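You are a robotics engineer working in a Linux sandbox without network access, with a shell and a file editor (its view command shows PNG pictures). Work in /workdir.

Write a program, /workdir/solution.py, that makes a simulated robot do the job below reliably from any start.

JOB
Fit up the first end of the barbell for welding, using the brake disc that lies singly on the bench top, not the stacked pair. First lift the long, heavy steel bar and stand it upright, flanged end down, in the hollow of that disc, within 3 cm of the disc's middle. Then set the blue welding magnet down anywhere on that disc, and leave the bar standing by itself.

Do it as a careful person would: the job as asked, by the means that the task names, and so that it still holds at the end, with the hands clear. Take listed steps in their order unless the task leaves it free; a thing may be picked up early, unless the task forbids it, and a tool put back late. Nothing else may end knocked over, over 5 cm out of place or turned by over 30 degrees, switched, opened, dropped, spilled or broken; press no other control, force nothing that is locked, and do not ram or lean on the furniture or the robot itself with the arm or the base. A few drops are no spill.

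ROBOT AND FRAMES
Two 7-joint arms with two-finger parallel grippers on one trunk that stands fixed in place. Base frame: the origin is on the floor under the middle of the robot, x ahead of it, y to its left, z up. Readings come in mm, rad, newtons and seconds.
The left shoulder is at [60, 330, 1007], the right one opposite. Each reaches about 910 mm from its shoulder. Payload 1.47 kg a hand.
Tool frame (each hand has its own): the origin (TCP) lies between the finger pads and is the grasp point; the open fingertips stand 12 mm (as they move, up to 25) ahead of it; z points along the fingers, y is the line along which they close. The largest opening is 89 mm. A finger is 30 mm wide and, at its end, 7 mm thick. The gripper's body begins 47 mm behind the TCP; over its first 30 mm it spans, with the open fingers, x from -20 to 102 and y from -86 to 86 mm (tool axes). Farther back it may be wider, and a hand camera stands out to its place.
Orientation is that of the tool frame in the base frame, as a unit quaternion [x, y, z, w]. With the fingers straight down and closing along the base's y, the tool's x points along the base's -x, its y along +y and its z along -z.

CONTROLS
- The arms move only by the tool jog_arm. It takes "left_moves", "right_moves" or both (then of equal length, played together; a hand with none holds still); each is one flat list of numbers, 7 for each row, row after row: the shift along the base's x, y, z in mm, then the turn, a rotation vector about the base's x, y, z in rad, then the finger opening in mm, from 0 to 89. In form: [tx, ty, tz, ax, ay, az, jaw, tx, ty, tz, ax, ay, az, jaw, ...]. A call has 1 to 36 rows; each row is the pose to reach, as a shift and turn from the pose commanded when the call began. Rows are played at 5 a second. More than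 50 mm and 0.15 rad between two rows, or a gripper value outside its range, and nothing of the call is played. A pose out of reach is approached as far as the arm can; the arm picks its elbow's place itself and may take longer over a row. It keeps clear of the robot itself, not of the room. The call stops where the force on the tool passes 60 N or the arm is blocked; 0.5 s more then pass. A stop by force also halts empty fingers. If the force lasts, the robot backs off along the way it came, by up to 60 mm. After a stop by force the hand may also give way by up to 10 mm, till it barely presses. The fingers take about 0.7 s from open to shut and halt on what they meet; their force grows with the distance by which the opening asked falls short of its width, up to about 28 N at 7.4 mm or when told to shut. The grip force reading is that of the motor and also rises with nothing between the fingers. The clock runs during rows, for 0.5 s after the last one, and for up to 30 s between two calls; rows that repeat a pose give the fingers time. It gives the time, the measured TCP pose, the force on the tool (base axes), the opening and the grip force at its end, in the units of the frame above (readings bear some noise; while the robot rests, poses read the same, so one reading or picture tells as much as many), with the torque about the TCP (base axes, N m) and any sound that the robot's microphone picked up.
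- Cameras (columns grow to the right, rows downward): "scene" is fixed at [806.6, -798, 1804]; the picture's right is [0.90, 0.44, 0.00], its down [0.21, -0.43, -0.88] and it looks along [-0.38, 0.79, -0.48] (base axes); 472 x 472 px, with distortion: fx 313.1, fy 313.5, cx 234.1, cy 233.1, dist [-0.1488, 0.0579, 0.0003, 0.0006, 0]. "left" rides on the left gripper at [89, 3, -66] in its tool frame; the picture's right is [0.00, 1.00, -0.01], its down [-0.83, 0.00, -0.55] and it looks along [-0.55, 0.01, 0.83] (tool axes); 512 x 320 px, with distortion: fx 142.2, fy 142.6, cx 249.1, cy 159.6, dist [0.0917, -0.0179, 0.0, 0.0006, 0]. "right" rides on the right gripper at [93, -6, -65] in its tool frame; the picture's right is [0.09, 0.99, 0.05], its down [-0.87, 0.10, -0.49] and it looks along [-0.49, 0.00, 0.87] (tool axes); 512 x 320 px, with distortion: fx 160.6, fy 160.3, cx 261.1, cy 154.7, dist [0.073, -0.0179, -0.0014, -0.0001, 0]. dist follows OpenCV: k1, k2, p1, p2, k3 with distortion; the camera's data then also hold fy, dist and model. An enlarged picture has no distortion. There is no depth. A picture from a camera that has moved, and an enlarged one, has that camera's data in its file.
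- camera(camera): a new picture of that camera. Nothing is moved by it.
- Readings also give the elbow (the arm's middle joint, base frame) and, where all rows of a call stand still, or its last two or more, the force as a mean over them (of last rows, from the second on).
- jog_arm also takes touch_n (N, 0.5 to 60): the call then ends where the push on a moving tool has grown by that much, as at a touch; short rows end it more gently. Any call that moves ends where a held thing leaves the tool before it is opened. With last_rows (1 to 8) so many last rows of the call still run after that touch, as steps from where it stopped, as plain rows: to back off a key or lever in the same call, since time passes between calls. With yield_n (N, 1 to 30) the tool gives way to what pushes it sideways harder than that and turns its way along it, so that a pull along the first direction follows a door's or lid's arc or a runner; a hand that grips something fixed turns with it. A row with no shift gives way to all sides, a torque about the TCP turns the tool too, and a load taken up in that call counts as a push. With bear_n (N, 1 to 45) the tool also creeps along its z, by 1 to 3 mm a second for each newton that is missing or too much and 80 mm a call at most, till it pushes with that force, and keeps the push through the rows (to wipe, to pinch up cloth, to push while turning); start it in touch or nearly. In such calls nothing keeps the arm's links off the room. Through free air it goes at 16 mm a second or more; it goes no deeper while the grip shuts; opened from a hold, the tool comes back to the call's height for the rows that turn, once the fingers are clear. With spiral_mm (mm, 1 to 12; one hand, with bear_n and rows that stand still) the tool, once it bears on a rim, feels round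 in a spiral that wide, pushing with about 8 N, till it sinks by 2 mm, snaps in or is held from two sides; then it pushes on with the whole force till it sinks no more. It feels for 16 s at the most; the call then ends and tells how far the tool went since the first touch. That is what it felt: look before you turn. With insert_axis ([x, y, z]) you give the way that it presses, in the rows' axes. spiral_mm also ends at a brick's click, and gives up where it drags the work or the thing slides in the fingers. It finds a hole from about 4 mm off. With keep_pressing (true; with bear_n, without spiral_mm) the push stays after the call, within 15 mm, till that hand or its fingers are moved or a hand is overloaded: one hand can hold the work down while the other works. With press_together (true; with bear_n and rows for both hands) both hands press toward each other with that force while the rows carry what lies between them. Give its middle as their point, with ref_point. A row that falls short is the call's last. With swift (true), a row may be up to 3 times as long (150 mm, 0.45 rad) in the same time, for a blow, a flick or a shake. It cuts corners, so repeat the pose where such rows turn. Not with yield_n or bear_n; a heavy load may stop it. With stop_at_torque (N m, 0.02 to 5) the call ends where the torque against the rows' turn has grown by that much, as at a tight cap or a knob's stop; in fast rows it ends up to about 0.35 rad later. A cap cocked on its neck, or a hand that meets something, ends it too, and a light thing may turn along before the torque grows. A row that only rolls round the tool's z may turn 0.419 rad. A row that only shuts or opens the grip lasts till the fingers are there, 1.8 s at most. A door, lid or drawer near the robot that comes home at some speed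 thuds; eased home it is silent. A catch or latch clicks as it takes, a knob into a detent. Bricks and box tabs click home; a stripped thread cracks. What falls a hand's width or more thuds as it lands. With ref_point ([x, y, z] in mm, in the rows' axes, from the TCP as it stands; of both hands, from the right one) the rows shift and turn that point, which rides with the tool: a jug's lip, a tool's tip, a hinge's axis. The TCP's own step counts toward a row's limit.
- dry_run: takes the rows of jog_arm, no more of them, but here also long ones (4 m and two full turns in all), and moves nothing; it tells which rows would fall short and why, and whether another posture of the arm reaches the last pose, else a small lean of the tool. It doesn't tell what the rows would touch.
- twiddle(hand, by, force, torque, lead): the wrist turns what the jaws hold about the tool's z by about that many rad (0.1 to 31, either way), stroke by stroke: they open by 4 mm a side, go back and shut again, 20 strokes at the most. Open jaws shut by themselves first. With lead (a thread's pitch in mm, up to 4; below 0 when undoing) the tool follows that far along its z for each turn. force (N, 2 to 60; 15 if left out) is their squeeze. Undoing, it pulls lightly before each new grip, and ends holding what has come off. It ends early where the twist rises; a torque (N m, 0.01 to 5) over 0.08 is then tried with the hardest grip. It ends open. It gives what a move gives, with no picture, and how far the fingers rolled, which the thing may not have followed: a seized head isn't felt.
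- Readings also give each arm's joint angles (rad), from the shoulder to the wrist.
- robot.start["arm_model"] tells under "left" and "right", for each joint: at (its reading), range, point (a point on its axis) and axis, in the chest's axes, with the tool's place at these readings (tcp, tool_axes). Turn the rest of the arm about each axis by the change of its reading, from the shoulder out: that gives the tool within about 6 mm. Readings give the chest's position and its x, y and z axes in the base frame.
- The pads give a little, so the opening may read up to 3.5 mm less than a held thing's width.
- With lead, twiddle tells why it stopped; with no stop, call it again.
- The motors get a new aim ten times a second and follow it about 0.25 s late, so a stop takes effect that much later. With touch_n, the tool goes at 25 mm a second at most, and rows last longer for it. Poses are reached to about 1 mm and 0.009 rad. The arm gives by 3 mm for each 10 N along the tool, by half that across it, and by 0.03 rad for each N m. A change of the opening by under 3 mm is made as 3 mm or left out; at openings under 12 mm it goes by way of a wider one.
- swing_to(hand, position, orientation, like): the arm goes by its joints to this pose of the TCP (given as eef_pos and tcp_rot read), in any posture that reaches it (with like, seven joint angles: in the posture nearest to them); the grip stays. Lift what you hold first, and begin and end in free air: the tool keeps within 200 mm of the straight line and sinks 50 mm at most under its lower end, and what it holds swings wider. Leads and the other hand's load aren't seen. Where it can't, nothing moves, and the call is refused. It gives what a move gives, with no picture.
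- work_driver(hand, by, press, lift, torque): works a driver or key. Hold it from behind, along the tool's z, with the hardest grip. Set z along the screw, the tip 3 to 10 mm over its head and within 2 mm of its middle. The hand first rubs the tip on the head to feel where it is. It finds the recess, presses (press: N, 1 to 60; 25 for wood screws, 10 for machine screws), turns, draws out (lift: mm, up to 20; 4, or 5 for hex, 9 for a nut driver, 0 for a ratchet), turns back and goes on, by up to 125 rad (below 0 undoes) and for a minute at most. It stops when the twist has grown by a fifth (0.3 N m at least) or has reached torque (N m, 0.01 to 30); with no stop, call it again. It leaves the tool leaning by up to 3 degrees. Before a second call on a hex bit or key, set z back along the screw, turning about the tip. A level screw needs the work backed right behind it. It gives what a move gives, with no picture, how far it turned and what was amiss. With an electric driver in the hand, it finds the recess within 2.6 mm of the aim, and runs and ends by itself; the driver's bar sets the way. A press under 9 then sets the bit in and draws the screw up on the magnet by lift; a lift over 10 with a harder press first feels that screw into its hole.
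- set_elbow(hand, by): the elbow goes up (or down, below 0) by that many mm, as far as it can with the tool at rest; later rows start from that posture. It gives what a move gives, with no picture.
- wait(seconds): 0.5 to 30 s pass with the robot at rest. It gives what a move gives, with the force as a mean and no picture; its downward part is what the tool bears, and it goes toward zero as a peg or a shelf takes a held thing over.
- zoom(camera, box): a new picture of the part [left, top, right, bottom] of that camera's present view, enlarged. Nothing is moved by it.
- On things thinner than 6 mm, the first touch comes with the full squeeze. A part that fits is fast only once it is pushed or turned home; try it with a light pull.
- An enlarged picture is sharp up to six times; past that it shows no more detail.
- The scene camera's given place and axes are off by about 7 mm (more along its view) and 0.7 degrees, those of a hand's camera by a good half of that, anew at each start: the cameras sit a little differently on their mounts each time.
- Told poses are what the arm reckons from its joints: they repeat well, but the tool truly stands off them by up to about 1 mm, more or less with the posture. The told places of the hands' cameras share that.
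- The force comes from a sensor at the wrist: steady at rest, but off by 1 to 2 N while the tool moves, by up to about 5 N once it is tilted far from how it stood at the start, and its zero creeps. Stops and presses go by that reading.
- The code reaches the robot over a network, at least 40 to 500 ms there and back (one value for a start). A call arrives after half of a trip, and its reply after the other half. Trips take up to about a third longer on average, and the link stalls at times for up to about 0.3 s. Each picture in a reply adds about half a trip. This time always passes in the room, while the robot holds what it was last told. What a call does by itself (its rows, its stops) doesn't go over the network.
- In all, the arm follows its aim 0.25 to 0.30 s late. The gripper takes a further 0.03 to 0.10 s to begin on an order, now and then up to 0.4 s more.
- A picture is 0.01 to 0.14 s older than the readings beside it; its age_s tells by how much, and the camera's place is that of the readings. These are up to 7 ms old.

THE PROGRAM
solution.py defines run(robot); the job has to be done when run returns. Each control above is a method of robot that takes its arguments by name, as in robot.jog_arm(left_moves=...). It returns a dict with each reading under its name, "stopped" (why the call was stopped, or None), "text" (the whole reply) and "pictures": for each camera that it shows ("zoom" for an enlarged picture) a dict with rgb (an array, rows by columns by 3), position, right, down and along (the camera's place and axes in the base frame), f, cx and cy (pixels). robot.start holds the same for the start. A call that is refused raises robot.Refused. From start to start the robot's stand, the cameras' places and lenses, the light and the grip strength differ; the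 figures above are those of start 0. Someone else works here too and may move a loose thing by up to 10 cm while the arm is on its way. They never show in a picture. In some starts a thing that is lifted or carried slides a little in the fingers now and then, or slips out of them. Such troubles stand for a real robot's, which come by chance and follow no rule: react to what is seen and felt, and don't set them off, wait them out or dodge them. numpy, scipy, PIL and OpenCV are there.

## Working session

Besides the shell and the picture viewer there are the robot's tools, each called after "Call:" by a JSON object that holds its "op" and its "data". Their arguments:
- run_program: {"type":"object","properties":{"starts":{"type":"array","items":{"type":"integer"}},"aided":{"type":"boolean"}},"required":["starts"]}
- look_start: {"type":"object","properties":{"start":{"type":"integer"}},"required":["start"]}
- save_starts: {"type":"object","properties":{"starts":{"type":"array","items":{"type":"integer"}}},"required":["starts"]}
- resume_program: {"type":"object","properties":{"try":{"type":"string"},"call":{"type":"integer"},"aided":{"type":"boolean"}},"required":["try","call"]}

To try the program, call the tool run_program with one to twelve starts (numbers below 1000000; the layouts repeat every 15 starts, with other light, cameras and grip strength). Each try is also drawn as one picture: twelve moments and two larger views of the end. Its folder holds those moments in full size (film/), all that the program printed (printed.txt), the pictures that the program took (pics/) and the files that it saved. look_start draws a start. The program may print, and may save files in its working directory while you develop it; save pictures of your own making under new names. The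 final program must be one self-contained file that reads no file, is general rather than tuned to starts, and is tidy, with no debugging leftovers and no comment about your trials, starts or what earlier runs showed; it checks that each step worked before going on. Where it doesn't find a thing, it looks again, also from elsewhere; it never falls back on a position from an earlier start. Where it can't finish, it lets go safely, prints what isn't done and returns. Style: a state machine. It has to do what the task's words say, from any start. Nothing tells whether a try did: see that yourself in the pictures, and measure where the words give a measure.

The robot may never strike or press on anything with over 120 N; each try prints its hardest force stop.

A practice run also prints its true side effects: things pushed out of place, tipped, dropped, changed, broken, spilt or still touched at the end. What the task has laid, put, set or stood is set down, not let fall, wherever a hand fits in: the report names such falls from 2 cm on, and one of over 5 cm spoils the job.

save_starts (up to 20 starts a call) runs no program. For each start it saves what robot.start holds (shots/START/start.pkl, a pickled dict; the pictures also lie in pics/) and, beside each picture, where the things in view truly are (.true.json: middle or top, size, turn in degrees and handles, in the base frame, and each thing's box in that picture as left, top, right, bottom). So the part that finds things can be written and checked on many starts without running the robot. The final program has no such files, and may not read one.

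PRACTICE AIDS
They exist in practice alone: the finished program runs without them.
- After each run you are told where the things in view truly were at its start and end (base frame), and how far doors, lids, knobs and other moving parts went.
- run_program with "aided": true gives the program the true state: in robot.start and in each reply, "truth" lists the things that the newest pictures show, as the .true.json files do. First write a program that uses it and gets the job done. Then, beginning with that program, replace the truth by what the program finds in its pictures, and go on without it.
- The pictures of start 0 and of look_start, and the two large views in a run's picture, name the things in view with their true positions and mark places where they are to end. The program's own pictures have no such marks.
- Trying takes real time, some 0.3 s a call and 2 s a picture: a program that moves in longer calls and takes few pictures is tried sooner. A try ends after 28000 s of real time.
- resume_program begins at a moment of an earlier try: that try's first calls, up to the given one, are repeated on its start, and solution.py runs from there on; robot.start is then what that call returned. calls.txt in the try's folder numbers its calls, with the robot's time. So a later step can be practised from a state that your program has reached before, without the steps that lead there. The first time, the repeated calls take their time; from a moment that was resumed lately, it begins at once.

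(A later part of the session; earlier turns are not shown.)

```bash
cd /workdir && head -c 29000 dev/src/60_job*
```

```text
# ------------------------------------------------------------------ the job

class State(enum.Enum):
    """Steps of the job; each is done by the method of Job that its value names."""

    SURVEY = "survey"
    PLAN_HOLDS = "plan_holds"
    REACH_BAR = "reach_bar"
    GRIP_BAR = "grip_bar"
    LIFT_BAR = "lift_bar"
    CARRY_BAR = "carry_bar"
    LOWER_BAR = "lower_bar"
    CENTRE_BAR = "centre_bar"
    PLUMB_BAR = "plumb_bar"
    CHECK_SEAT = "check_seat"
    RELEASE_BAR = "release_bar"
    FIND_MAGNET = "find_magnet"
    REACH_MAGNET = "reach_magnet"
    GRIP_MAGNET = "grip_magnet"
    PLACE_MAGNET = "place_magnet"
    INSPECT = "inspect"
    DONE = None


Hold = collections.namedtuple("Hold", "z pitch")


class Job:
    VISITS = 12         # to one state, before the job is given up
    STAND_OFF = 160     # distance from the bar at which a hand begins and ends its straight approach
    CLEARANCE = 40      # of the carried bar's foot above the disc's rim
    PLUMB = 0.005       # lean in rad up to which the bar counts as upright
    CENTRED = 2.0       # distance from the disc's middle up to which the flange bears all round the disc's bore
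    IN_HOLLOW = 18      # the same, for the flange to lie flat in the hollow
    TOLERANCE = 30      # the same, as the job allows it

    def __init__(self, robot):
        self.world = World()
        self.body = Body(robot, self.world)
        self.visits = collections.Counter()
        self.views = []         # those of the survey
        self.holds = {}         # where each hand takes the bar, the upper hand first
        self.aim = None         # place of the disc for which the holds were chosen
        self.holding = []       # hands that are shut on the bar
        self.anchors = []       # two points of its axis, each with the hand in whose frame it is given
        self.weight = 0.0       # of the bar
        self.miss = None        # way from its foot to the disc's middle, if seen since it was set down
        self.picker = None      # hand that is down at the magnet
        self.pick_height = 0.0  # of its TCP when it shut
        self.undone = ["stand the bar in the disc", "set the magnet on the disc"]

    def run(self):
        state = State.SURVEY
        try:
            while state is not State.DONE:
                self.visits[state] += 1
                if self.visits[state] > self.VISITS:
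                    raise Trouble(f"step {state.name} keeps failing")
                state = getattr(self, state.value)()
        except (Trouble, self.body.robot.Refused) as trouble:
            print(f"Stopped, as {trouble}. Not done: {'; '.join(self.undone) or 'the last check'}.")
            self.let_go()

    def let_go(self):
        """Put down whatever is held."""
        try:
            if self.holding:
                self.lower_bar()
                self.plumb_bar()
                self.release_bar()
            if self.picker:
                self._put_magnet_down()
        except (Trouble, self.body.robot.Refused) as trouble:
            print(f"The hands stay where they are, as {trouble}.")

    # -- looking round

    def survey(self):
        body, world = self.body, self.world
        if not self.views:
            self.views = [body.view(*entry) for entry in body.readings["pictures"].items()]
            body.jog({hand: body.toward(hand, arm.around(arm.outward(body.position(hand)), 200, arm.shoulder[2] + 340))
                      for hand, arm in body.arms.items()})
            self.views += body.look(*HANDS)
            world.find_all(self.views)
        for inward, pitch in ((0.25, 0.45), (-0.45, 0.45), (0.6, 0.2), (0.0, 0.9)):
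            for hand, side in zip(HANDS, (-1, 1)):
                body.travel(hand, body.drawn_in(hand, side * inward, pitch), body.drawn_in(hand, 0.0, 0.9))
            views = body.look(*HANDS, "scene")
            self.views += views
            for name in ("bar", "disc", "magnet"):
                if getattr(world, name):
                    world.track(name, views)
            missing = world.find_all(self.views[-9:])
            if not missing:
                return State.PLAN_HOLDS
        raise Trouble(f"the {' and the '.join(missing)} cannot be found")

    # -- the bar

    @property
    def upper(self):
        return next(iter(self.holds))

    def _lift(self):
        return self.world.disc.place[2] - self.world.bench + self.CLEARANCE

    def _anchor(self, foot):
        """Note how the bar, whose axis meets the bench at foot, sits in the hands."""
        body, top = self.body, self.world.bar.axis_at(self.body.position(self.upper)[2])
        low = cut_plane(top, foot - top, body.position(self.holding[-1])) if len(self.holding) > 1 else foot
        self.anchors = [(hand, (point - body.position(hand)) @ body.axes(hand))
                        for hand, point in ((self.upper, top), (self.holding[-1], low))]

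    def _felt(self):
        """Way from the held bar's foot to the disc's middle, and the bar's lean, as the hands' poses tell them."""
        top, low = (self.body.position(hand) + self.body.axes(hand) @ point for hand, point in self.anchors)
        foot = cut_plane(top, low - top, self.world.bench * UP)
        return at_height(self.world.disc.place - foot, 0), at_height(top - low, 0) / (top - low)[2]

    def plan_holds(self):
        """Choose where to take the bar: with both hands, unless one cannot reach."""
        body, world = self.body, self.world
        pitches = (0.0, -0.25, -0.5)
        floors, tops = {}, {}
        for hand, arm in body.arms.items():
            near, far = sorted(span(thing.place - arm.shoulder) for thing in (world.bar, world.disc))
            floors[hand] = max(arm.heights(near - self.STAND_OFF, 0.0)[0], world.bench + 340)
            tops[hand] = [arm.heights(far, pitch)[1] - self._lift() for pitch in pitches]
        lower, upper = sorted(HANDS, key=lambda hand: floors[hand] + max(tops[hand]))
        whole = world.measure_bar(self.views)
        high = min(max(tops[upper]), floors[lower] + 260, world.bench + world.bar_length - 120)
        low = min(tops[lower][0], floors[lower], high - 210)
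        if low > world.bench + 200:
            heights = {upper: high, lower: low}
        else:
            if not whole:
                body.travel(lower, body.drawn_in(lower, body.arms[lower].outward(world.bar.place), -0.7))
                self.views += body.look(lower)
                world.measure_bar(self.views)
            balance = world.bench + world.bar_length / 2
            heights = {upper: min(max(tops[upper]), balance + 30)}
            if heights[upper] < balance - 120:
                raise Trouble("the bar or the disc is out of reach")
            print(f"The {lower} hand cannot reach; the {upper} hand bears the bar alone, whatever its rated payload.")
        self.holds = {hand: Hold(z, pitches[np.argmax(np.array(tops[hand]) >= z)]) for hand, z in heights.items()}
        self.aim = world.disc.place

        body.watch(lower, world.disc.place)
        views = body.look(lower, "scene")
        moved = [world.track(name, views) or 0 for name in ("disc", "bar")]
        world.track("magnet", views)
        return State.PLAN_HOLDS if max(moved) > 20 else State.REACH_BAR

    def _hold_pose(self, hand, gap):
        """Pose of the hand that far short of its hold on the bar."""
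        point = self.world.bar.axis_at(self.holds[hand].z)
        outward = self.body.arms[hand].outward(point)
        return point - gap * heading(outward), tool_axes(outward, self.holds[hand].pitch)

    def _back_off(self, hands, distance):
        body = self.body
        body.jog({hand: body.toward(hand, body.position(hand) - distance * heading(bearing(body.axes(hand)[:, 2])))
                  for hand in hands}, step=15)

    def reach_bar(self):
        body, world = self.body, self.world
        hands = [hand for hand in self.holds if hand not in self.holding]
        for hand in reversed(hands):
            body.travel(hand, body.arms[hand].posture(self._hold_pose(hand, self.STAND_OFF)[0], self.holds[hand].pitch))
        gaps = (self.STAND_OFF, 95, 45, 0)
        for gap, closer in zip(gaps, gaps[1:]):
            views = body.look(*HANDS)
            moved = world.track("bar", views)
            if moved is None:
                moved = world.track("bar", views + body.look("scene"))
            if not self.holding and (moved is None or moved > 15):
                self._back_off(hands, self.STAND_OFF - gap)
                if moved is None:
                    return State.SURVEY
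                return State.PLAN_HOLDS
            if not body.jog({hand: body.toward(hand, *self._hold_pose(hand, closer)) for hand in hands}, step=12):
                self._back_off(hands, self.STAND_OFF - gap)
                return State.REACH_BAR
        return State.GRIP_BAR

    def grip_bar(self):
        body, width = self.body, 2 * self.world.bar.radius
        hands = [hand for hand in self.holds if hand not in self.holding]
        body.tare(hands)
        body.grip(hands, width + 12)
        body.grip(hands, 0)
        if any(abs(body.width(hand) - width) > 6 for hand in hands):
            body.grip(hands, OPEN)
            self._back_off(hands, self.STAND_OFF)
            return State.REACH_BAR
        self.holding = list(self.holds)
        return self._after_grip()

    def _after_grip(self):
        world = self.world
        miss = world.off_centre() if self.miss is None else self.miss
        self._anchor(at_height(world.disc.place - miss, world.bench))
        self.miss = None
        return State.CENTRE_BAR if span(miss) < self.IN_HOLLOW else State.LIFT_BAR

    def _hangs(self):
        """Whether the hands bear the whole bar."""
        load = self.body.load(*self.holding)
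        self.weight = max(self.weight, load)
        return load > max(8, 0.7 * self.weight)

    def lift_bar(self):
        body, world, upper = self.body, self.world, self.upper
        slid = body.position(upper)[2] - self.holds[upper].z
        if slid > 15:
            body.grip([upper], body.width(upper) + (8 if len(self.holding) > 1 else -1))
            body.shift([upper], -slid * UP, step=4)
            body.grip([upper], 0)
        on_disc = span(world.off_centre()) < world.disc.radius
        lift = self.CLEARANCE if on_disc else self._lift()
        world.bar_raised = self._lift()
        lifted = body.shift(self.holding, 12 * UP, step=3) and body.shift(self.holding, (lift - 12) * UP, step=8, pause=3)
        return State.CARRY_BAR if self._hangs() and lifted else State.LOWER_BAR

    def _carry_moves(self, shift, tilt=0 * UP):
        """Moves that shift and tilt the bar, turn it along with the arms and even out their loads."""
        body, hands = self.body, self.holding
        pivot, share = body.position(self.upper), body.load(*hands) / len(hands)
        yaw = np.mean([wrap(body.arms[hand].outward(pivot + shift) - body.arms[hand].outward(pivot)) for hand in hands])
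        return {hand: np.append(shift + np.cross(tilt, body.position(hand) - pivot) + 0.12 * (share - body.load(hand)) * UP,
                                tilt + yaw * UP) for hand in hands}

    def _take_aim(self):
        """Look at the disc again and at whether the hanging bar has shifted in the hands; set it plumb."""
        body, world = self.body, self.world
        views = body.look(*HANDS, "scene")
        world.track("disc", views)
        if world.gauge_bar(views, body.position(self.upper), Bar.HELD) and span(world.off_centre() - self._felt()[0]) > 8:
            self._anchor(world.bar.axis_at(world.bench))
        lean = self._felt()[1]
        if span(lean) > self.PLUMB:
            body.jog(self._carry_moves(0 * UP, np.cross(lean, UP)), step=1, pause=3)

    def _caught(self, ahead):
        """Whether a lasting moment on the hands tells that something holds the foot back."""
        body = self.body
        for _ in range(3):
            moment = sum(body.torque(hand) + np.cross(body.position(hand) - body.position(self.upper), body.force(hand)) / 1000
                         for hand in self.holding)
            if moment @ np.cross(UP, ahead) < 0.35 + 0.2 * len(self.holding):
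                return False
            body.rest()
        return True

    def carry_bar(self):
        """Take the bar over the disc's middle; if it slides till its foot meets something, stop early."""
        body = self.body
        stride = 20 if len(self.holding) == 1 else 60
        for short in (60, 0):
            self._take_aim()
            for count in range(40):
                way = self._felt()[0]
                if span(way) < short + 2:
                    break
                if count == 0 and not body.reaches(self._carry_moves(way)):
                    return State.LOWER_BAR
                ahead = way / span(way)
                if not body.jog(self._carry_moves(ahead * min(stride, span(way) - short)), step=5, pause=3, touch_n=6):
                    body.rest()
                if not self._hangs():
                    return State.LOWER_BAR
                if self._caught(ahead):
                    body.jog(self._carry_moves(-30 * ahead), step=5, pause=3)
                    return State.LOWER_BAR
        return State.LOWER_BAR

    def lower_bar(self):
        """Set the foot down on whatever is under it."""
        body, touched = self.body, False
        for _ in range(40):
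            above = body.position(self.upper)[2] - self.holds[self.upper].z
            if body.load(*self.holding) < 3.5:
                self.world.bar_raised = 0.0
                return State.CENTRE_BAR if span(self._felt()[0]) < self.IN_HOLLOW else State.PLUMB_BAR
            if above < -80:
                break
            if touched or not self._hangs():
                touched = not body.jog(self._carry_moves(-1.3 * UP), pause=3)
            else:
                depth, step = (above - 18, 4) if above > 25 else (30, 1.5)
                touched = not body.jog(self._carry_moves(-depth * UP), step=step, touch_n=6)
                body.rest()
        raise Trouble("the bar finds no footing")

    def centre_bar(self):
        """Ease the foot off the floor of the hollow and set it down again in the very middle."""
        body = self.body
        for _ in range(4):
            if span(self._felt()[0]) < 0.6 * self.CENTRED:
                break
            for _ in range(8):
                body.jog(self._carry_moves(3 * UP), step=1.5, pause=2)
                if self._hangs():
                    break
            body.jog(self._carry_moves(6 * UP), step=2, pause=2)
            for count in range(20):
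                way = self._felt()[0] * self._hangs()
                if span(way) > self.IN_HOLLOW or body.load(*self.holding) < 3.5:
                    break
                body.jog(self._carry_moves(0.7 * way - 1.5 * UP * (span(way) < 2 or count > 5)), step=1, pause=3)
            if self.lower_bar() is State.PLUMB_BAR:
                break
        return State.PLUMB_BAR

    def plumb_bar(self):
        """With the upper hand alone on the bar, look at how it stands and bring its top over its foot."""
        body, world, upper = self.body, self.world, self.upper
        if len(self.holding) > 1:
            body.grip([other(upper)], OPEN)
            self.holding = [upper]
            self._back_off([other(upper)], self.STAND_OFF)
        world.replace("bar", world.bar.renewed([*body.position(upper), 0, 0, 0], Bar.HELD))
        body.watch(other(upper), world.bar.axis_at(world.bench + 60))
        for attempt in range(7):
            views = body.look(*HANDS, "scene")
            if attempt == 0:
                world.track("disc", views)
            if not world.gauge_bar(views, body.position(upper), Bar.HELD):
                body.watch(other(upper), world.bar.axis_at(world.bench + 130 + 70 * attempt))
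            elif span(world.bar.lean) > self.PLUMB * (1 + attempt / 4):
                height = body.position(upper)[2] - world.bench
                body.jog({upper: np.append(-height * world.bar.lean, np.cross(world.bar.lean, UP))}, step=2, pause=3)
                self.lower_bar()
            else:
                return State.CHECK_SEAT
        raise Trouble("the bar cannot be set plumb")

    def check_seat(self):
        """Look closely, from two sides, at where the foot stands in the disc."""
        body, world, watcher = self.body, self.world, other(self.upper)
        if span(world.off_centre()) > 1.4 * world.disc.radius and span(world.disc.place - self.aim) > 20:
            return State.RELEASE_BAR
        views = []
        if span(world.off_centre()) < self.IN_HOLLOW:
            outline = np.vstack([Disc.circle(world.disc.state, 1.1, 16), world.bar.axis_at(world.bench + 220)])
            for aside, cameras in ((200, [watcher]), (0, [watcher, "scene"])):
                body.watch(watcher, world.disc.place, aside)
                views += [body.close_up(view, outline) for view in body.look(*cameras)]
        miss = world.off_centre(views)
        if span(miss) < self.CENTRED * 1.3 ** (self.visits[State.CENTRE_BAR] - 1):
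            return State.RELEASE_BAR
        self.miss = miss
        return State.REACH_BAR if len(self.holds) > 1 else self._after_grip()

    def release_bar(self):
        body, world, upper = self.body, self.world, self.upper
        width = body.width(upper)
        for opening in (width + 12, OPEN):
            body.grip([upper], opening, pause=5)
        seen = world.gauge_bar(body.look(*HANDS, "scene"), body.position(upper), Bar.LEANING)
        if not seen or span(world.bar.lean) > 5 * self.PLUMB:
            body.grip([upper], 0)
            if body.width(upper) > width / 2:
                return State.PLUMB_BAR
            self.holding = []
            raise Trouble("the bar did not stay standing")
        self.holding = []
        self._back_off([upper], self.STAND_OFF)
        body.park(upper)
        if span(world.off_centre()) > self.TOLERANCE - 5:
            return State.PLAN_HOLDS
        self.undone = self.undone[-1:]
        return State.FIND_MAGNET

    # -- the magnet

    def _magnet_on_disc(self):
        magnet, disc = self.world.magnet, self.world.disc
        return span(magnet.place - disc.place) < disc.radius and abs(magnet.bottom - disc.place[2]) < 20

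    def find_magnet(self):
        """Find the magnet again, wherever it has got to."""
        body, world = self.body, self.world
        views = body.look(*HANDS, "scene")
        found = world.track("magnet", views, reach=40) is not None or world.find_magnet(views)
        for hand in sorted(HANDS, key=lambda hand: span(world.magnet.place - body.arms[hand].shoulder)):
            if not found:
                body.park(other(hand))
                body.watch(hand, world.magnet.place)
                views += body.look(*HANDS, "scene")
                found = world.find_magnet(views)
        if not found:
            raise Trouble("the magnet cannot be found")
        return State.INSPECT if self._magnet_on_disc() else State.REACH_MAGNET

    def _seat(self, side):
        """Middle of the disc's flat ring on that side."""
        disc = self.world.disc
        return disc.place + heading(side) * disc.radius * (1 + Disc.HOLLOW) / 2

    def _room_above(self, hand, point, yaw):
        """Room for the arm while its fingers come straight down on point."""
        postures = [self.body.arms[hand].posture(point + height * UP, DOWNWARD, yaw) for height in (15, 100)]
        return min(-np.inf if joints is None else self.body.room(hand, joints) for joints in postures)

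    def _best_seat(self, hand, start, yaw):
        """Cost, side of the disc and tool yaw for setting down what the hand holds at start with that yaw."""
        choices = [(np.inf, None, None)]
        arm, nearest = self.body.arms[hand], bearing(start - self.world.disc.place)
        for side, askew in itertools.product(nearest + np.linspace(-1.2, 1.2, 9), (0, 0.4, -0.4)):
            seat, twist = self._seat(side), wrap(side + askew - yaw)
            roll = wrap(yaw - arm.outward(start)) + twist + wrap(arm.outward(start) - arm.outward(seat))
            room = self._room_above(hand, seat, yaw + twist) if abs(roll) < 3.1 else 0
            if room > 15:
                choices.append((span(seat - start) + 60 * abs(twist) - 6 * min(room, 30), side, yaw + twist))
        return min(choices, key=lambda choice: choice[0])

    def _pick_pose(self, yaw, height):
        """Pose above the magnet that closes from its back to its tip, turned as little as may be from yaw."""
        magnet = self.world.magnet
        yaw += wrap(2 * (magnet.state[3] + np.pi / 2 - yaw)) / 2
        return at_height(magnet.place, magnet.bottom + height), tool_axes(yaw, DOWNWARD)

    def reach_magnet(self):
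        body, world = self.body, self.world
        for hand in HANDS:
            body.park(hand)
        place, tip = world.magnet.place, world.magnet.state[3]
        choices = [(self._best_seat(hand, place, yaw)[0] + span(place - body.arms[hand].shoulder) / 2, hand, yaw)
                   for hand in HANDS for yaw in (tip + np.pi / 2, tip - np.pi / 2) if self._room_above(hand, place, yaw) > 15]
        cost, hand, yaw = min(choices, default=(np.inf, None, None))
        if cost == np.inf:
            raise Trouble("neither hand can take the magnet to the disc")
        body.travel(hand, *(body.arms[hand].posture(place + height * UP, DOWNWARD, yaw) for height in (220, 160, 100)))
        self.picker = hand
        for height in (110, 50, 32):
            views = body.look(hand)
            moved = world.track("magnet", views)
            if moved is None or moved > 20:
                self._leave_magnet()
                return State.FIND_MAGNET
            if not body.jog({hand: body.toward(hand, *self._pick_pose(yaw, height))}, step=10, touch_n=6):
                self._leave_magnet()
                return State.FIND_MAGNET
        return State.GRIP_MAGNET

    def _leave_magnet(self):
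        body, hand = self.body, self.picker
        body.grip([hand], OPEN)
        body.jog({hand: body.toward(hand, at_height(body.position(hand), self.world.bench + 150))}, step=12)
        away = heading(bearing(body.position(hand) - self.world.bar.place))
        body.shift([hand], 70 * away + 50 * UP)
        self.picker = None

    def _holds_magnet(self):
        return abs(self.body.width(self.picker) - self.world.magnet.state[4]) < 9

    def grip_magnet(self):
        """Touch the bench beside the magnet, rise by what the fingers lengthen as they shut, and shut them."""
        body, hand = self.body, self.picker
        touched = not body.shift([hand], -36 * UP, step=2, touch_n=4)
        if touched and body.position(hand)[2] < self.world.magnet.bottom + 22:
            body.shift([hand], 10 * UP, step=5)
            self.pick_height = body.position(hand)[2]
            body.tare([hand])
            body.grip([hand], 0, pause=1)
            body.shift([hand], 10 * UP, step=3, pause=3)
            if self._holds_magnet():
                return State.PLACE_MAGNET
        self._leave_magnet()
        return State.FIND_MAGNET

    def place_magnet(self):
        body, world, hand = self.body, self.world, self.picker
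        world.track("disc", body.look(hand, "scene"))
        start, yaw = body.position(hand), bearing(body.axes(hand)[:, 0])
        cost, side, new_yaw = self._best_seat(hand, start, yaw)
        if cost == np.inf:
            raise Trouble("there is no room for the hand beside the bar")
        rise = world.disc.place[2] - world.magnet.bottom
        over = at_height(self._seat(side), self.pick_height + rise + 14)
        carried = (body.jog({hand: body.toward(hand, at_height(start, over[2]))}, step=10) and self._holds_magnet()
                   and body.jog({hand: body.toward(hand, over, tool_axes(new_yaw, DOWNWARD))}, step=12)
                   and self._holds_magnet())
        self._put_magnet_down()
        if carried:
            top, tip = world.magnet.place[2] + rise, world.magnet.state[3] + new_yaw - yaw
            world.replace("magnet", world.magnet.renewed([*at_height(over, top), tip, 0], [20, 20, 5, 0.5, 0]))
        return State.FIND_MAGNET

    def _put_magnet_down(self):
        """Lower the magnet till it touches, let go and lift the hand."""
        if self._holds_magnet():
            self.body.shift([self.picker], -90 * UP, step=1.2, touch_n=3)
        self._leave_magnet()

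    # -- the result

    def inspect(self):
        body, world = self.body, self.world
        self.undone = []
        for hand in HANDS:
            body.park(hand)
        views = body.look(*HANDS, "scene")
        world.track("disc", views)
        standing = world.track("bar", views) is not None and span(world.bar.lean) < 5 * self.PLUMB
        if not standing or span(world.off_centre()) > self.TOLERANCE:
            self.undone = ["leave the bar standing in the disc"]
            raise Trouble("the bar is no longer seen in its place")
        print(f"Done: the bar stands {span(world.off_centre()):.0f} mm from the disc's middle, the magnet lies on the disc.")
        return State.DONE


def run(robot):
    Job(robot).run()
```

```bash
cd /workdir && cat dev/t_seat.py dev/lib.py dev/devlog.py dev/ed.py dev/build.sh dev/pm.py; ls runs/018_start117 runs/018_start117/pics | head -80
```

```text
import sys; sys.path.insert(0,'/workdir/dev')
from lib import *
def load(pat):
    out=[]
    for f in sorted(glob.glob(pat)):
        o=pickle.load(open(f,'rb'))
        if o['pic'].get('dist') is not None: continue
        A=arms_of(pickle.load(open(f.rsplit('/',1)[0]+'/start.pkl','rb')))
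        v=make_view(o['cam'],o['pic'],zero_mounts(),A,o['last']); v.T=o['T']; v.name=f[5:].split('_check')[0]; v.rgb=o['pic']['rgb']; out.append(v)
    return out
def ring(v,c,radii,reach=25,step=0.5):
    grid=level_grid(c,max(radii)+reach+4,step)
    shade=ndimage.gaussian_filter(v.sample(v.shade,grid),1,truncate=2)
    slope=np.nan_to_num(np.gradient(shade,axis=0)+1j*np.gradient(shade,axis=1))/step
    field=slope**2/(np.abs(slope)**2+0.04**2); best=[]
    for r in radii:
        off=level_grid(np.zeros(3),r+3,step); k=np.exp(-0.5*((span(off)-r)/0.8)**2); k=k/k.sum()*np.exp(-2j*np.arctan2(off[...,1],off[...,0]))
        m=signal.fftconvolve(field,k,mode='same').real*(span(grid-c)<reach); best.append((m.max(),r,grid[np.unravel_index(m.argmax(),m.shape)]))
    return max(best,key=lambda b:b[0])
if __name__=='__main__':
  for v in load('runs/018_*/p*check_seat*'):
    hub=np.array(v.T['rusty disc hub']['top']); R=v.T['brake disc']['size'][0]/2; t=(hub-v.T['steel barbell bar']['centre'])[:2]
    a=ring(v,hub,R*np.arange(0.46,0.51,0.005),45); b=ring(v,a[2]+3*UP,R*np.arange(0.265,0.30,0.004),24)
    d=v.origin-hub; u=d[:2]/span(d); e=(a[2]-b[2])[:2]-t
    print(v.name,v.camera[0],f"floor {a[0]:.2f} {a[1]/R:.3f} flange {b[0]:.2f} {b[1]/R:.3f}",(a[2]-b[2])[:2],t,f"tan {span(d)/d[2]:.2f} along {e@u:.1f} across {e[0]*u[1]-e[1]*u[0]:.1f}")
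import glob,pickle,sys,json,time
sys.path.insert(0,'/workdir/dev')
for _f in sorted(glob.glob('/workdir/dev/src/*.py')): exec(compile(open(_f).read(),_f,'exec'))
from mont import mont
from tab2 import things
np.set_printoptions(precision=1,suppress=True,linewidth=200)
ALL=sorted((int(x.split('/')[-1]) for x in glob.glob('/workdir/shots/*')),key=lambda s:(s%15,s))
def start(s): return pickle.load(open(f'/workdir/shots/{s}/start.pkl','rb'))
def arms_of(st): return {h:Arm(st['arm_model'][h],np.array(st['chest position'])) for h in HANDS}
def zero_mounts(): return {c:np.zeros(6) for c in('left','right','scene')}
def start_views(s,mounts):
    st=start(s); A=arms_of(st)
    return [make_view(c,p,mounts,A,st) for c,p in st['pictures'].items()]
def run_views(d,mounts):
    s=int(d.rstrip('/').split('start')[-1]); A=arms_of(start(s) if s in ALL else pickle.load(open(d+'/start.pkl','rb'))); out=[]
    for f in sorted(glob.glob(d+'/p[0-9]*.pkl')):
        o=pickle.load(open(f,'rb')); v=make_view(o['cam'],o['pic'],mounts,A,o['last']); v.name=f.split('/')[-1][:-4].split('_',1)[1]; v.T=o.get('T'); v.rgb=o['pic']['rgb']; v.last=o['last']; out.append(v)
    return out
def truth(s):
    T={}
    ts=things(s); hub=[t for t in ts if t['name']=='rusty disc hub'][0]
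    for t in ts:
        if t['name']=='brake disc' and np.hypot(*(np.array(t['centre'])-hub['top'])[:2])>50: continue
        T[t['name']]=t
    return conv(T)
def conv(T):
    m=T['welding magnet']; d=T['brake disc']; b=T['steel barbell bar']; W=m['size'][0]*0.754; y=np.radians(m['yaw']+45)
    return dict(magnet=np.r_[at_height(m['centre']+heading(y)*0.31*W,m['foot_top_z'][1]),y,W],disc=np.r_[d['centre'][:2],d['centre'][2]+d['size'][2]/2,d['size'][0]/2],bar=np.r_[b['centre'][:2],b['foot_top_z']])


# ---- development logging (not part of the final program)
import pickle as _pk, time as _tm
np.set_printoptions(precision=1,suppress=True,linewidth=200)
class _Spy:
    def __init__(s,r):
        s.r=r; s.start=r.start; s.Refused=r.Refused; s.f=open('log.txt','w'); s.T={}; s.was={}; s.n=0; s.k=0; s.last=r.start; s.state='start'; s.note(r.start); s.job=None
        _pk.dump(r.start,open('start.pkl','wb'))
    def log(s,*a): print(*a,file=s.f,flush=True)
    def note(s,o):
        for t in o.get('truth',[]):
            if t['name']=='brake disc' and 'rusty disc hub' in s.T and np.hypot(*(np.array(t['centre'])-s.T['rusty disc hub']['top'])[:2])>120: s.T['disc2']=t; continue
            s.T[t['name']]=t
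        now={}
        for k,n in(('bar','steel barbell bar'),('mag','welding magnet'),('disc','brake disc'),('disc2','disc2')):
            if n in s.T: t=s.T[n]; now[k]=(*t['centre'],t['foot_top_z'][0],t['yaw'] if k!='bar' else 0,t['tilt'])
        d={k:v for k,v in now.items() if v!=s.was.get(k)}; s.was=now
        return ' '.join(k+'('+' '.join(f'{x:.0f}' for x in v)+')' for k,v in d.items())
    def __getattr__(s,name):
        def call(**k):
            s.k+=1
            try: o=getattr(s.r,name)(**k)
            except s.Refused as e: s.log(s.k,name,'REFUSED',e); raise
            tr=s.note(o); f=lambda v,n=1:' '.join(f'{x:.{n}f}' for x in v)
            if name in('camera','zoom'):
                s.n+=1; c=k['camera']
                _pk.dump(dict(pic=list(o['pictures'].values())[0],cam=c,T=dict(s.T),last={a:b for a,b in s.last.items() if a!='pictures'}),open(f'p{s.n:03d}_{s.state}_{c}.pkl','wb'))
                if tr: s.log(s.k,'pic',tr)
                return o
            extra=' '.join(x for x in o['text'].split('\n') if not x.startswith(('left_','right_','time','chest','left joints','right joints'))).replace('the force on the tool changed by as much as was asked','TOUCH').split('; the commanded pose now')[0][:150]
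            if name=='dry_run': s.log(s.k,'dry',extra); return o
            s.last=o; hs=[h for h in HANDS if h+'_moves' in k or k.get('hand')==h] or (s.job.holding or ([s.job.picker] if s.job.picker else list(s.job.holds)))
            line=f"{s.k} {name[:5]} {o['time']:.0f}s"
            for h in hs:
                t=s.job.body.tares.get(h,(0,0))
                line+=f" |{h[0]} {f(o[h+'_eef_pos'],0)}"
                if name=='swing_to': line+=' q '+f(o[h+'_joint angles'])
                else: line+=f" F {f(np.array(o[h+'_ft_force'])-t[0])} T {f(np.array(o[h+'_torque'])-t[1],2)} w{o[h+'_width']}"
            if s.job.anchors and len(s.job.holding)==len(s.job.holds):
                keep=s.job.body.readings; s.job.body.readings=o; a,b=s.job._felt(); s.job.body.readings=keep; line+=f" felt {f(a[:2])} lean {f(b[:2]*57.3)}"
            s.log(line,tr,extra); return o
        return call
def run(robot):
    spy=_Spy(robot); job=Job(spy); spy.job=job; w=job.world; seq=[]
    def wrapstate(n):
        m=getattr(job,n)
        def g():
            spy.state=n; seq.append(n); spy.log('==',n,'pic',spy.n); r=m()
            if n=='plan_holds': spy.log(job.holds,'len',w.bar_length,'bench',w.bench)
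            return r
        setattr(job,n,g)
    for st in State:
        if st.value: wrapstate(st.value)
    def wrapw(n):
        m=getattr(w,n)
        def g(*a,**k):
            t=_tm.time(); r=m(*a,**k); names=[a[0]] if n=='track' else ['bar'] if n=='gauge_bar' else ['magnet'] if n=='find_magnet' else ['bar','disc','magnet']
            V=a[1] if n=='track' else a[0]; o=''
            for x in names:
                th=getattr(w,x)
                if th: o+=f" {x}[{''.join(q.view.camera[0] for q in th.sightings if q.view in V)}/{len(th.sightings)}] "+' '.join(f'{v:.1f}' for v in th.state*([1,1,1,57.3,1] if x=='magnet' else [1,1,1,1,57.3,57.3]))
            spy.log('   ',n,f'p{spy.n}',round(float(r),1) if isinstance(r,float) else r,o,f'c{w.cost:.0f} {_tm.time()-t:.0f}s'); return r
        setattr(w,n,g)
    for n in('track','gauge_bar','find_all','find_magnet'): wrapw(n)
    oc=w.off_centre
    def off(views=()):
        r=oc(views)
        if views:
            t=(np.array(spy.T['rusty disc hub']['top'])-spy.T['steel barbell bar']['centre'])[:2] if spy.T else ''
            spy.log('    SEAT',r[:2],'coarse',oc()[:2],'true',t); seq.append('('+'_'.join(f'{span(r):.1f}')+'_)')
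        return r
    w.off_centre=off
    try: job.run()
    finally: print(' '.join(''.join(p[:2] for p in n.split('_')) for n in seq))
def sub(f,a,b):
    f='/workdir/dev/src/'+f if '/' not in f else f
    s=open(f).read(); assert s.count(a)==1,(f,a,s.count(a)); open(f,'w').write(s.replace(a,b))
def between(f,a,b,new):
    f='/workdir/dev/src/'+f if '/' not in f else f
    s=open(f).read(); i=s.index(a); j=s.index(b,i) if b else len(s); open(f,'w').write(s[:i]+new+s[j:])
#!/bin/bash
cd /workdir; cat dev/src/*.py > solution.py; [ "$1" = final ] || cat dev/devlog.py >> solution.py; python -c "import ast;ast.parse(open('/workdir/solution.py').read())"; wc -l solution.py
import sys,glob,pickle
sys.path.insert(0,'/workdir/dev')
from mont import mont
d=sys.argv[1]
fs=[sorted(glob.glob(f'{d}/p{int(n):03d}_*.pkl'))[0] for n in sys.argv[3:]]
mont([pickle.load(open(f,'rb'))['pic']['rgb'] for f in fs],'/workdir/dev/a.png',int(sys.argv[2]))
runs/018_start117:
calls.txt
film
film.png
log.txt
p001_survey_left.pkl
p002_survey_right.pkl
p003_survey_left.pkl
p004_survey_right.pkl
p005_survey_scene.pkl
p006_plan_holds_right.pkl
p007_plan_holds_scene.pkl
p008_reach_bar_left.pkl
p009_reach_bar_right.pkl
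p010_reach_bar_left.pkl
p011_reach_bar_right.pkl
p012_reach_bar_left.pkl
p013_reach_bar_right.pkl
p014_carry_bar_left.pkl
p015_carry_bar_right.pkl
p016_carry_bar_scene.pkl
p017_carry_bar_left.pkl
p018_carry_bar_right.pkl
p019_carry_bar_scene.pkl
p020_plumb_bar_left.pkl
p021_plumb_bar_right.pkl
p022_plumb_bar_scene.pkl
p023_lower_bar_left.pkl
p024_lower_bar_right.pkl
p025_lower_bar_scene.pkl
p026_check_seat_right.pkl
p027_check_seat_right.pkl
p028_check_seat_right.pkl
p029_check_seat_scene.pkl
p030_check_seat_right.pkl
p031_check_seat_scene.pkl
p032_plumb_bar_left.pkl
p033_plumb_bar_right.pkl
p034_plumb_bar_scene.pkl
p035_lower_bar_left.pkl
p036_lower_bar_right.pkl
p037_lower_bar_scene.pkl
p038_check_seat_right.pkl
p039_check_seat_right.pkl
p040_check_seat_right.pkl
p041_check_seat_scene.pkl
p042_check_seat_right.pkl
p043_check_seat_scene.pkl
p044_plumb_bar_left.pkl
p045_plumb_bar_right.pkl
p046_plumb_bar_scene.pkl
p047_lower_bar_left.pkl
p048_lower_bar_right.pkl
p049_lower_bar_scene.pkl
p050_check_seat_right.pkl
p051_check_seat_right.pkl
p052_check_seat_right.pkl
p053_check_seat_scene.pkl
p054_check_seat_right.pkl
p055_check_seat_scene.pkl
p056_plumb_bar_left.pkl
p057_plumb_bar_right.pkl
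p058_plumb_bar_scene.pkl
p059_lower_bar_left.pkl
p060_lower_bar_right.pkl
p061_lower_bar_scene.pkl
p062_check_seat_right.pkl
p063_check_seat_right.pkl
p064_check_seat_right.pkl
p065_check_seat_scene.pkl
p066_check_seat_right.pkl
p067_check_seat_scene.pkl
p068_plumb_bar_left.pkl
p069_plumb_bar_right.pkl
p070_plumb_bar_scene.pkl
p071_lower_bar_left.pkl
p072_lower_bar_right.pkl
p073_lower_bar_scene.pkl
p074_check_seat_right.pkl
p075_check_seat_right.pkl
```

```bash
cd /workdir && python dev/t_seat.py 2>&1 | cut -c1-170 | head -70
```

```text
018_start101/p024 r floor 0.43 0.475 flange 0.36 0.265 [-1.  1.] [-2. -2.] tan 0.81 along -3.2 across -0.2
018_start101/p027 r floor 0.68 0.475 flange 0.64 0.265 [-0.5 -0.5] [-2. -2.] tan 0.56 along -2.1 across 0.1
018_start101/p028 s floor 0.64 0.485 flange 0.62 0.289 [-2.  -0.5] [-2. -2.] tan 0.59 along -1.5 across 0.3
018_start101/p039 r floor 0.43 0.475 flange 0.34 0.265 [1.  1.5] [1. 2.] tan 0.81 along 0.5 across -0.1
018_start101/p042 r floor 0.65 0.480 flange 0.63 0.265 [1.5 1. ] [1. 2.] tan 0.56 along 0.3 across -1.1
018_start101/p043 s floor 0.66 0.485 flange 0.63 0.289 [1.5 2.5] [1. 2.] tan 0.59 along -0.6 across -0.4
018_start108/p027 r floor 0.57 0.495 flange 0.63 0.269 [-0.5 -2.5] [ 0. -2.] tan 0.79 along 0.6 across 0.3
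018_start108/p030 r floor 0.64 0.490 flange 0.63 0.269 [ 0.  -1.5] [ 0. -1.] tan 0.56 along 0.3 across -0.4
018_start108/p031 s floor 0.62 0.490 flange 0.60 0.281 [ 1.5 -1. ] [ 0. -1.] tan 0.56 along -0.3 across -1.5
018_start117/p027 r floor 0.44 0.495 flange 0.50 0.269 [-15.5   3.5] [-16.   3.] tan 0.79 along -0.6 across -0.4
018_start117/p030 r floor 0.65 0.495 flange 0.61 0.269 [-15.5   4. ] [-16.   3.] tan 0.57 along -1.0 across 0.4
018_start117/p031 s floor 0.61 0.485 flange 0.57 0.269 [-16.   4.] [-16.   3.] tan 0.83 along -0.9 across -0.3
018_start117/p039 r floor 0.44 0.495 flange 0.58 0.273 [-16.  -1.] [-17.  -2.] tan 0.79 along -1.1 across -0.8
018_start117/p042 r floor 0.66 0.495 flange 0.60 0.269 [-16.   -0.5] [-17.  -2.] tan 0.57 along -1.8 across 0.4
018_start117/p043 s floor 0.60 0.485 flange 0.63 0.269 [-16.   -0.5] [-17.  -2.] tan 0.83 along -1.1 across -1.4
018_start117/p051 r floor 0.46 0.495 flange 0.55 0.269 [-17.5  -0.5] [-18.  -1.] tan 0.79 along -0.6 across -0.4
018_start117/p054 r floor 0.66 0.495 flange 0.61 0.269 [-17.5   0. ] [-18.  -1.] tan 0.57 along -1.1 across 0.4
018_start117/p055 s floor 0.61 0.485 flange 0.63 0.269 [-17.5   0. ] [-18.  -1.] tan 0.83 along -0.8 across -0.8
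018_start117/p063 r floor 0.46 0.495 flange 0.55 0.273 [-17.   1.] [-17.   0.] tan 0.79 along -1.0 across 0.2
018_start117/p066 r floor 0.64 0.490 flange 0.63 0.269 [-17.    1.5] [-17.   0.] tan 0.58 along -1.0 across 1.1
018_start117/p067 s floor 0.61 0.485 flange 0.60 0.269 [-17.5   2. ] [-17.   0.] tan 0.83 along -2.1 across -0.2
018_start117/p075 r floor 0.46 0.495 flange 0.57 0.269 [-13.   -0.5] [-15.   0.] tan 0.79 along 0.2 across -2.1
018_start117/p078 r floor 0.65 0.495 flange 0.62 0.269 [-13.   -0.5] [-14.   0.] tan 0.57 along -0.4 across -1.0
018_start117/p079 s floor 0.60 0.485 flange 0.65 0.281 [-14.    1.5] [-14.   0.] tan 0.83 along -1.4 across -0.5
018_start117/p087 r floor 0.44 0.495 flange 0.59 0.273 [-8. -2.] [-9. -1.] tan 0.79 along 0.8 across -1.1
018_start117/p090 r floor 0.64 0.490 flange 0.62 0.269 [-8.  -1.5] [-9. -1.] tan 0.57 along -0.4 across -1.0
018_start117/p091 s floor 0.61 0.485 flange 0.66 0.281 [-9.   0.5] [-9. -1.] tan 0.83 along -1.4 across -0.5
018_start117/p099 r floor 0.47 0.495 flange 0.51 0.273 [-10.  -1.] [-9. -1.] tan 0.79 along 0.2 across 1.0
018_start117/p102 r floor 0.63 0.490 flange 0.62 0.269 [-9.5 -0.5] [-9. -1.] tan 0.58 along 0.0 across 0.7
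018_start117/p103 s floor 0.61 0.485 flange 0.66 0.281 [-10.5   1.5] [-9. -1.] tan 0.83 along -2.9 across 0.6
018_start26/p024 r floor 0.44 0.480 flange 0.42 0.265 [2.  0.5] [1. 0.] tan 0.82 along -0.7 across -0.8
018_start26/p027 r floor 0.67 0.485 flange 0.63 0.265 [2.5 0. ] [1. 0.] tan 0.57 along -1.1 across -1.0
018_start26/p028 s floor 0.40 0.505 flange 0.26 0.297 [ 15.5 -18. ] [1. 0.] tan 0.92 along -21.8 across -7.7
018_start26/p039 r floor 0.40 0.485 flange 0.43 0.265 [-0.5 -0.5] [-1. -1.] tan 0.82 along -0.6 across -0.4
018_start26/p042 r floor 0.68 0.485 flange 0.63 0.265 [ 0. -1.] [-1. -1.] tan 0.57 along -0.8 across -0.7
018_start26/p043 s floor 0.39 0.500 flange 0.26 0.289 [ 14.5 -19. ] [-1. -1.] tan 0.92 along -22.7 across -7.1
018_start26/p054 r floor 0.42 0.485 flange 0.38 0.265 [1.  1.5] [-1.  2.] tan 0.82 along 0.0 across -2.1
018_start26/p057 r floor 0.67 0.485 flange 0.62 0.265 [1.5 2. ] [-1.  2.] tan 0.57 along -1.9 across -1.7
018_start26/p058 s floor 0.37 0.505 flange 0.24 0.273 [ 10.5 -15. ] [-1.  2.] tan 0.92 along -18.7 across -8.4
018_start5/p027 l floor 0.33 0.500 flange 0.26 0.297 [ 5.5 -2.5] [ 0. -3.] tan 0.80 along -1.2 across 5.4
018_start5/p030 l floor 0.53 0.485 flange 0.63 0.269 [ 1.5 -4.5] [ 0. -3.] tan 0.56 along -2.1 across -0.3
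018_start5/p031 s floor 0.54 0.490 flange 0.67 0.277 [ 1.  -4.5] [ 0. -3.] tan 0.72 along 1.8 across -0.2
018_start5/p042 l floor 0.33 0.500 flange 0.24 0.265 [-22.5   7.5] [ 0. -2.] tan 0.80 along 15.9 across -18.6
018_start5/p045 l floor 0.55 0.485 flange 0.61 0.269 [ 2. -4.] [ 0. -2.] tan 0.56 along -2.8 across -0.4
018_start5/p046 s floor 0.54 0.490 flange 0.66 0.277 [ 2.  -3.5] [ 0. -2.] tan 0.72 along 2.3 across -1.1
```

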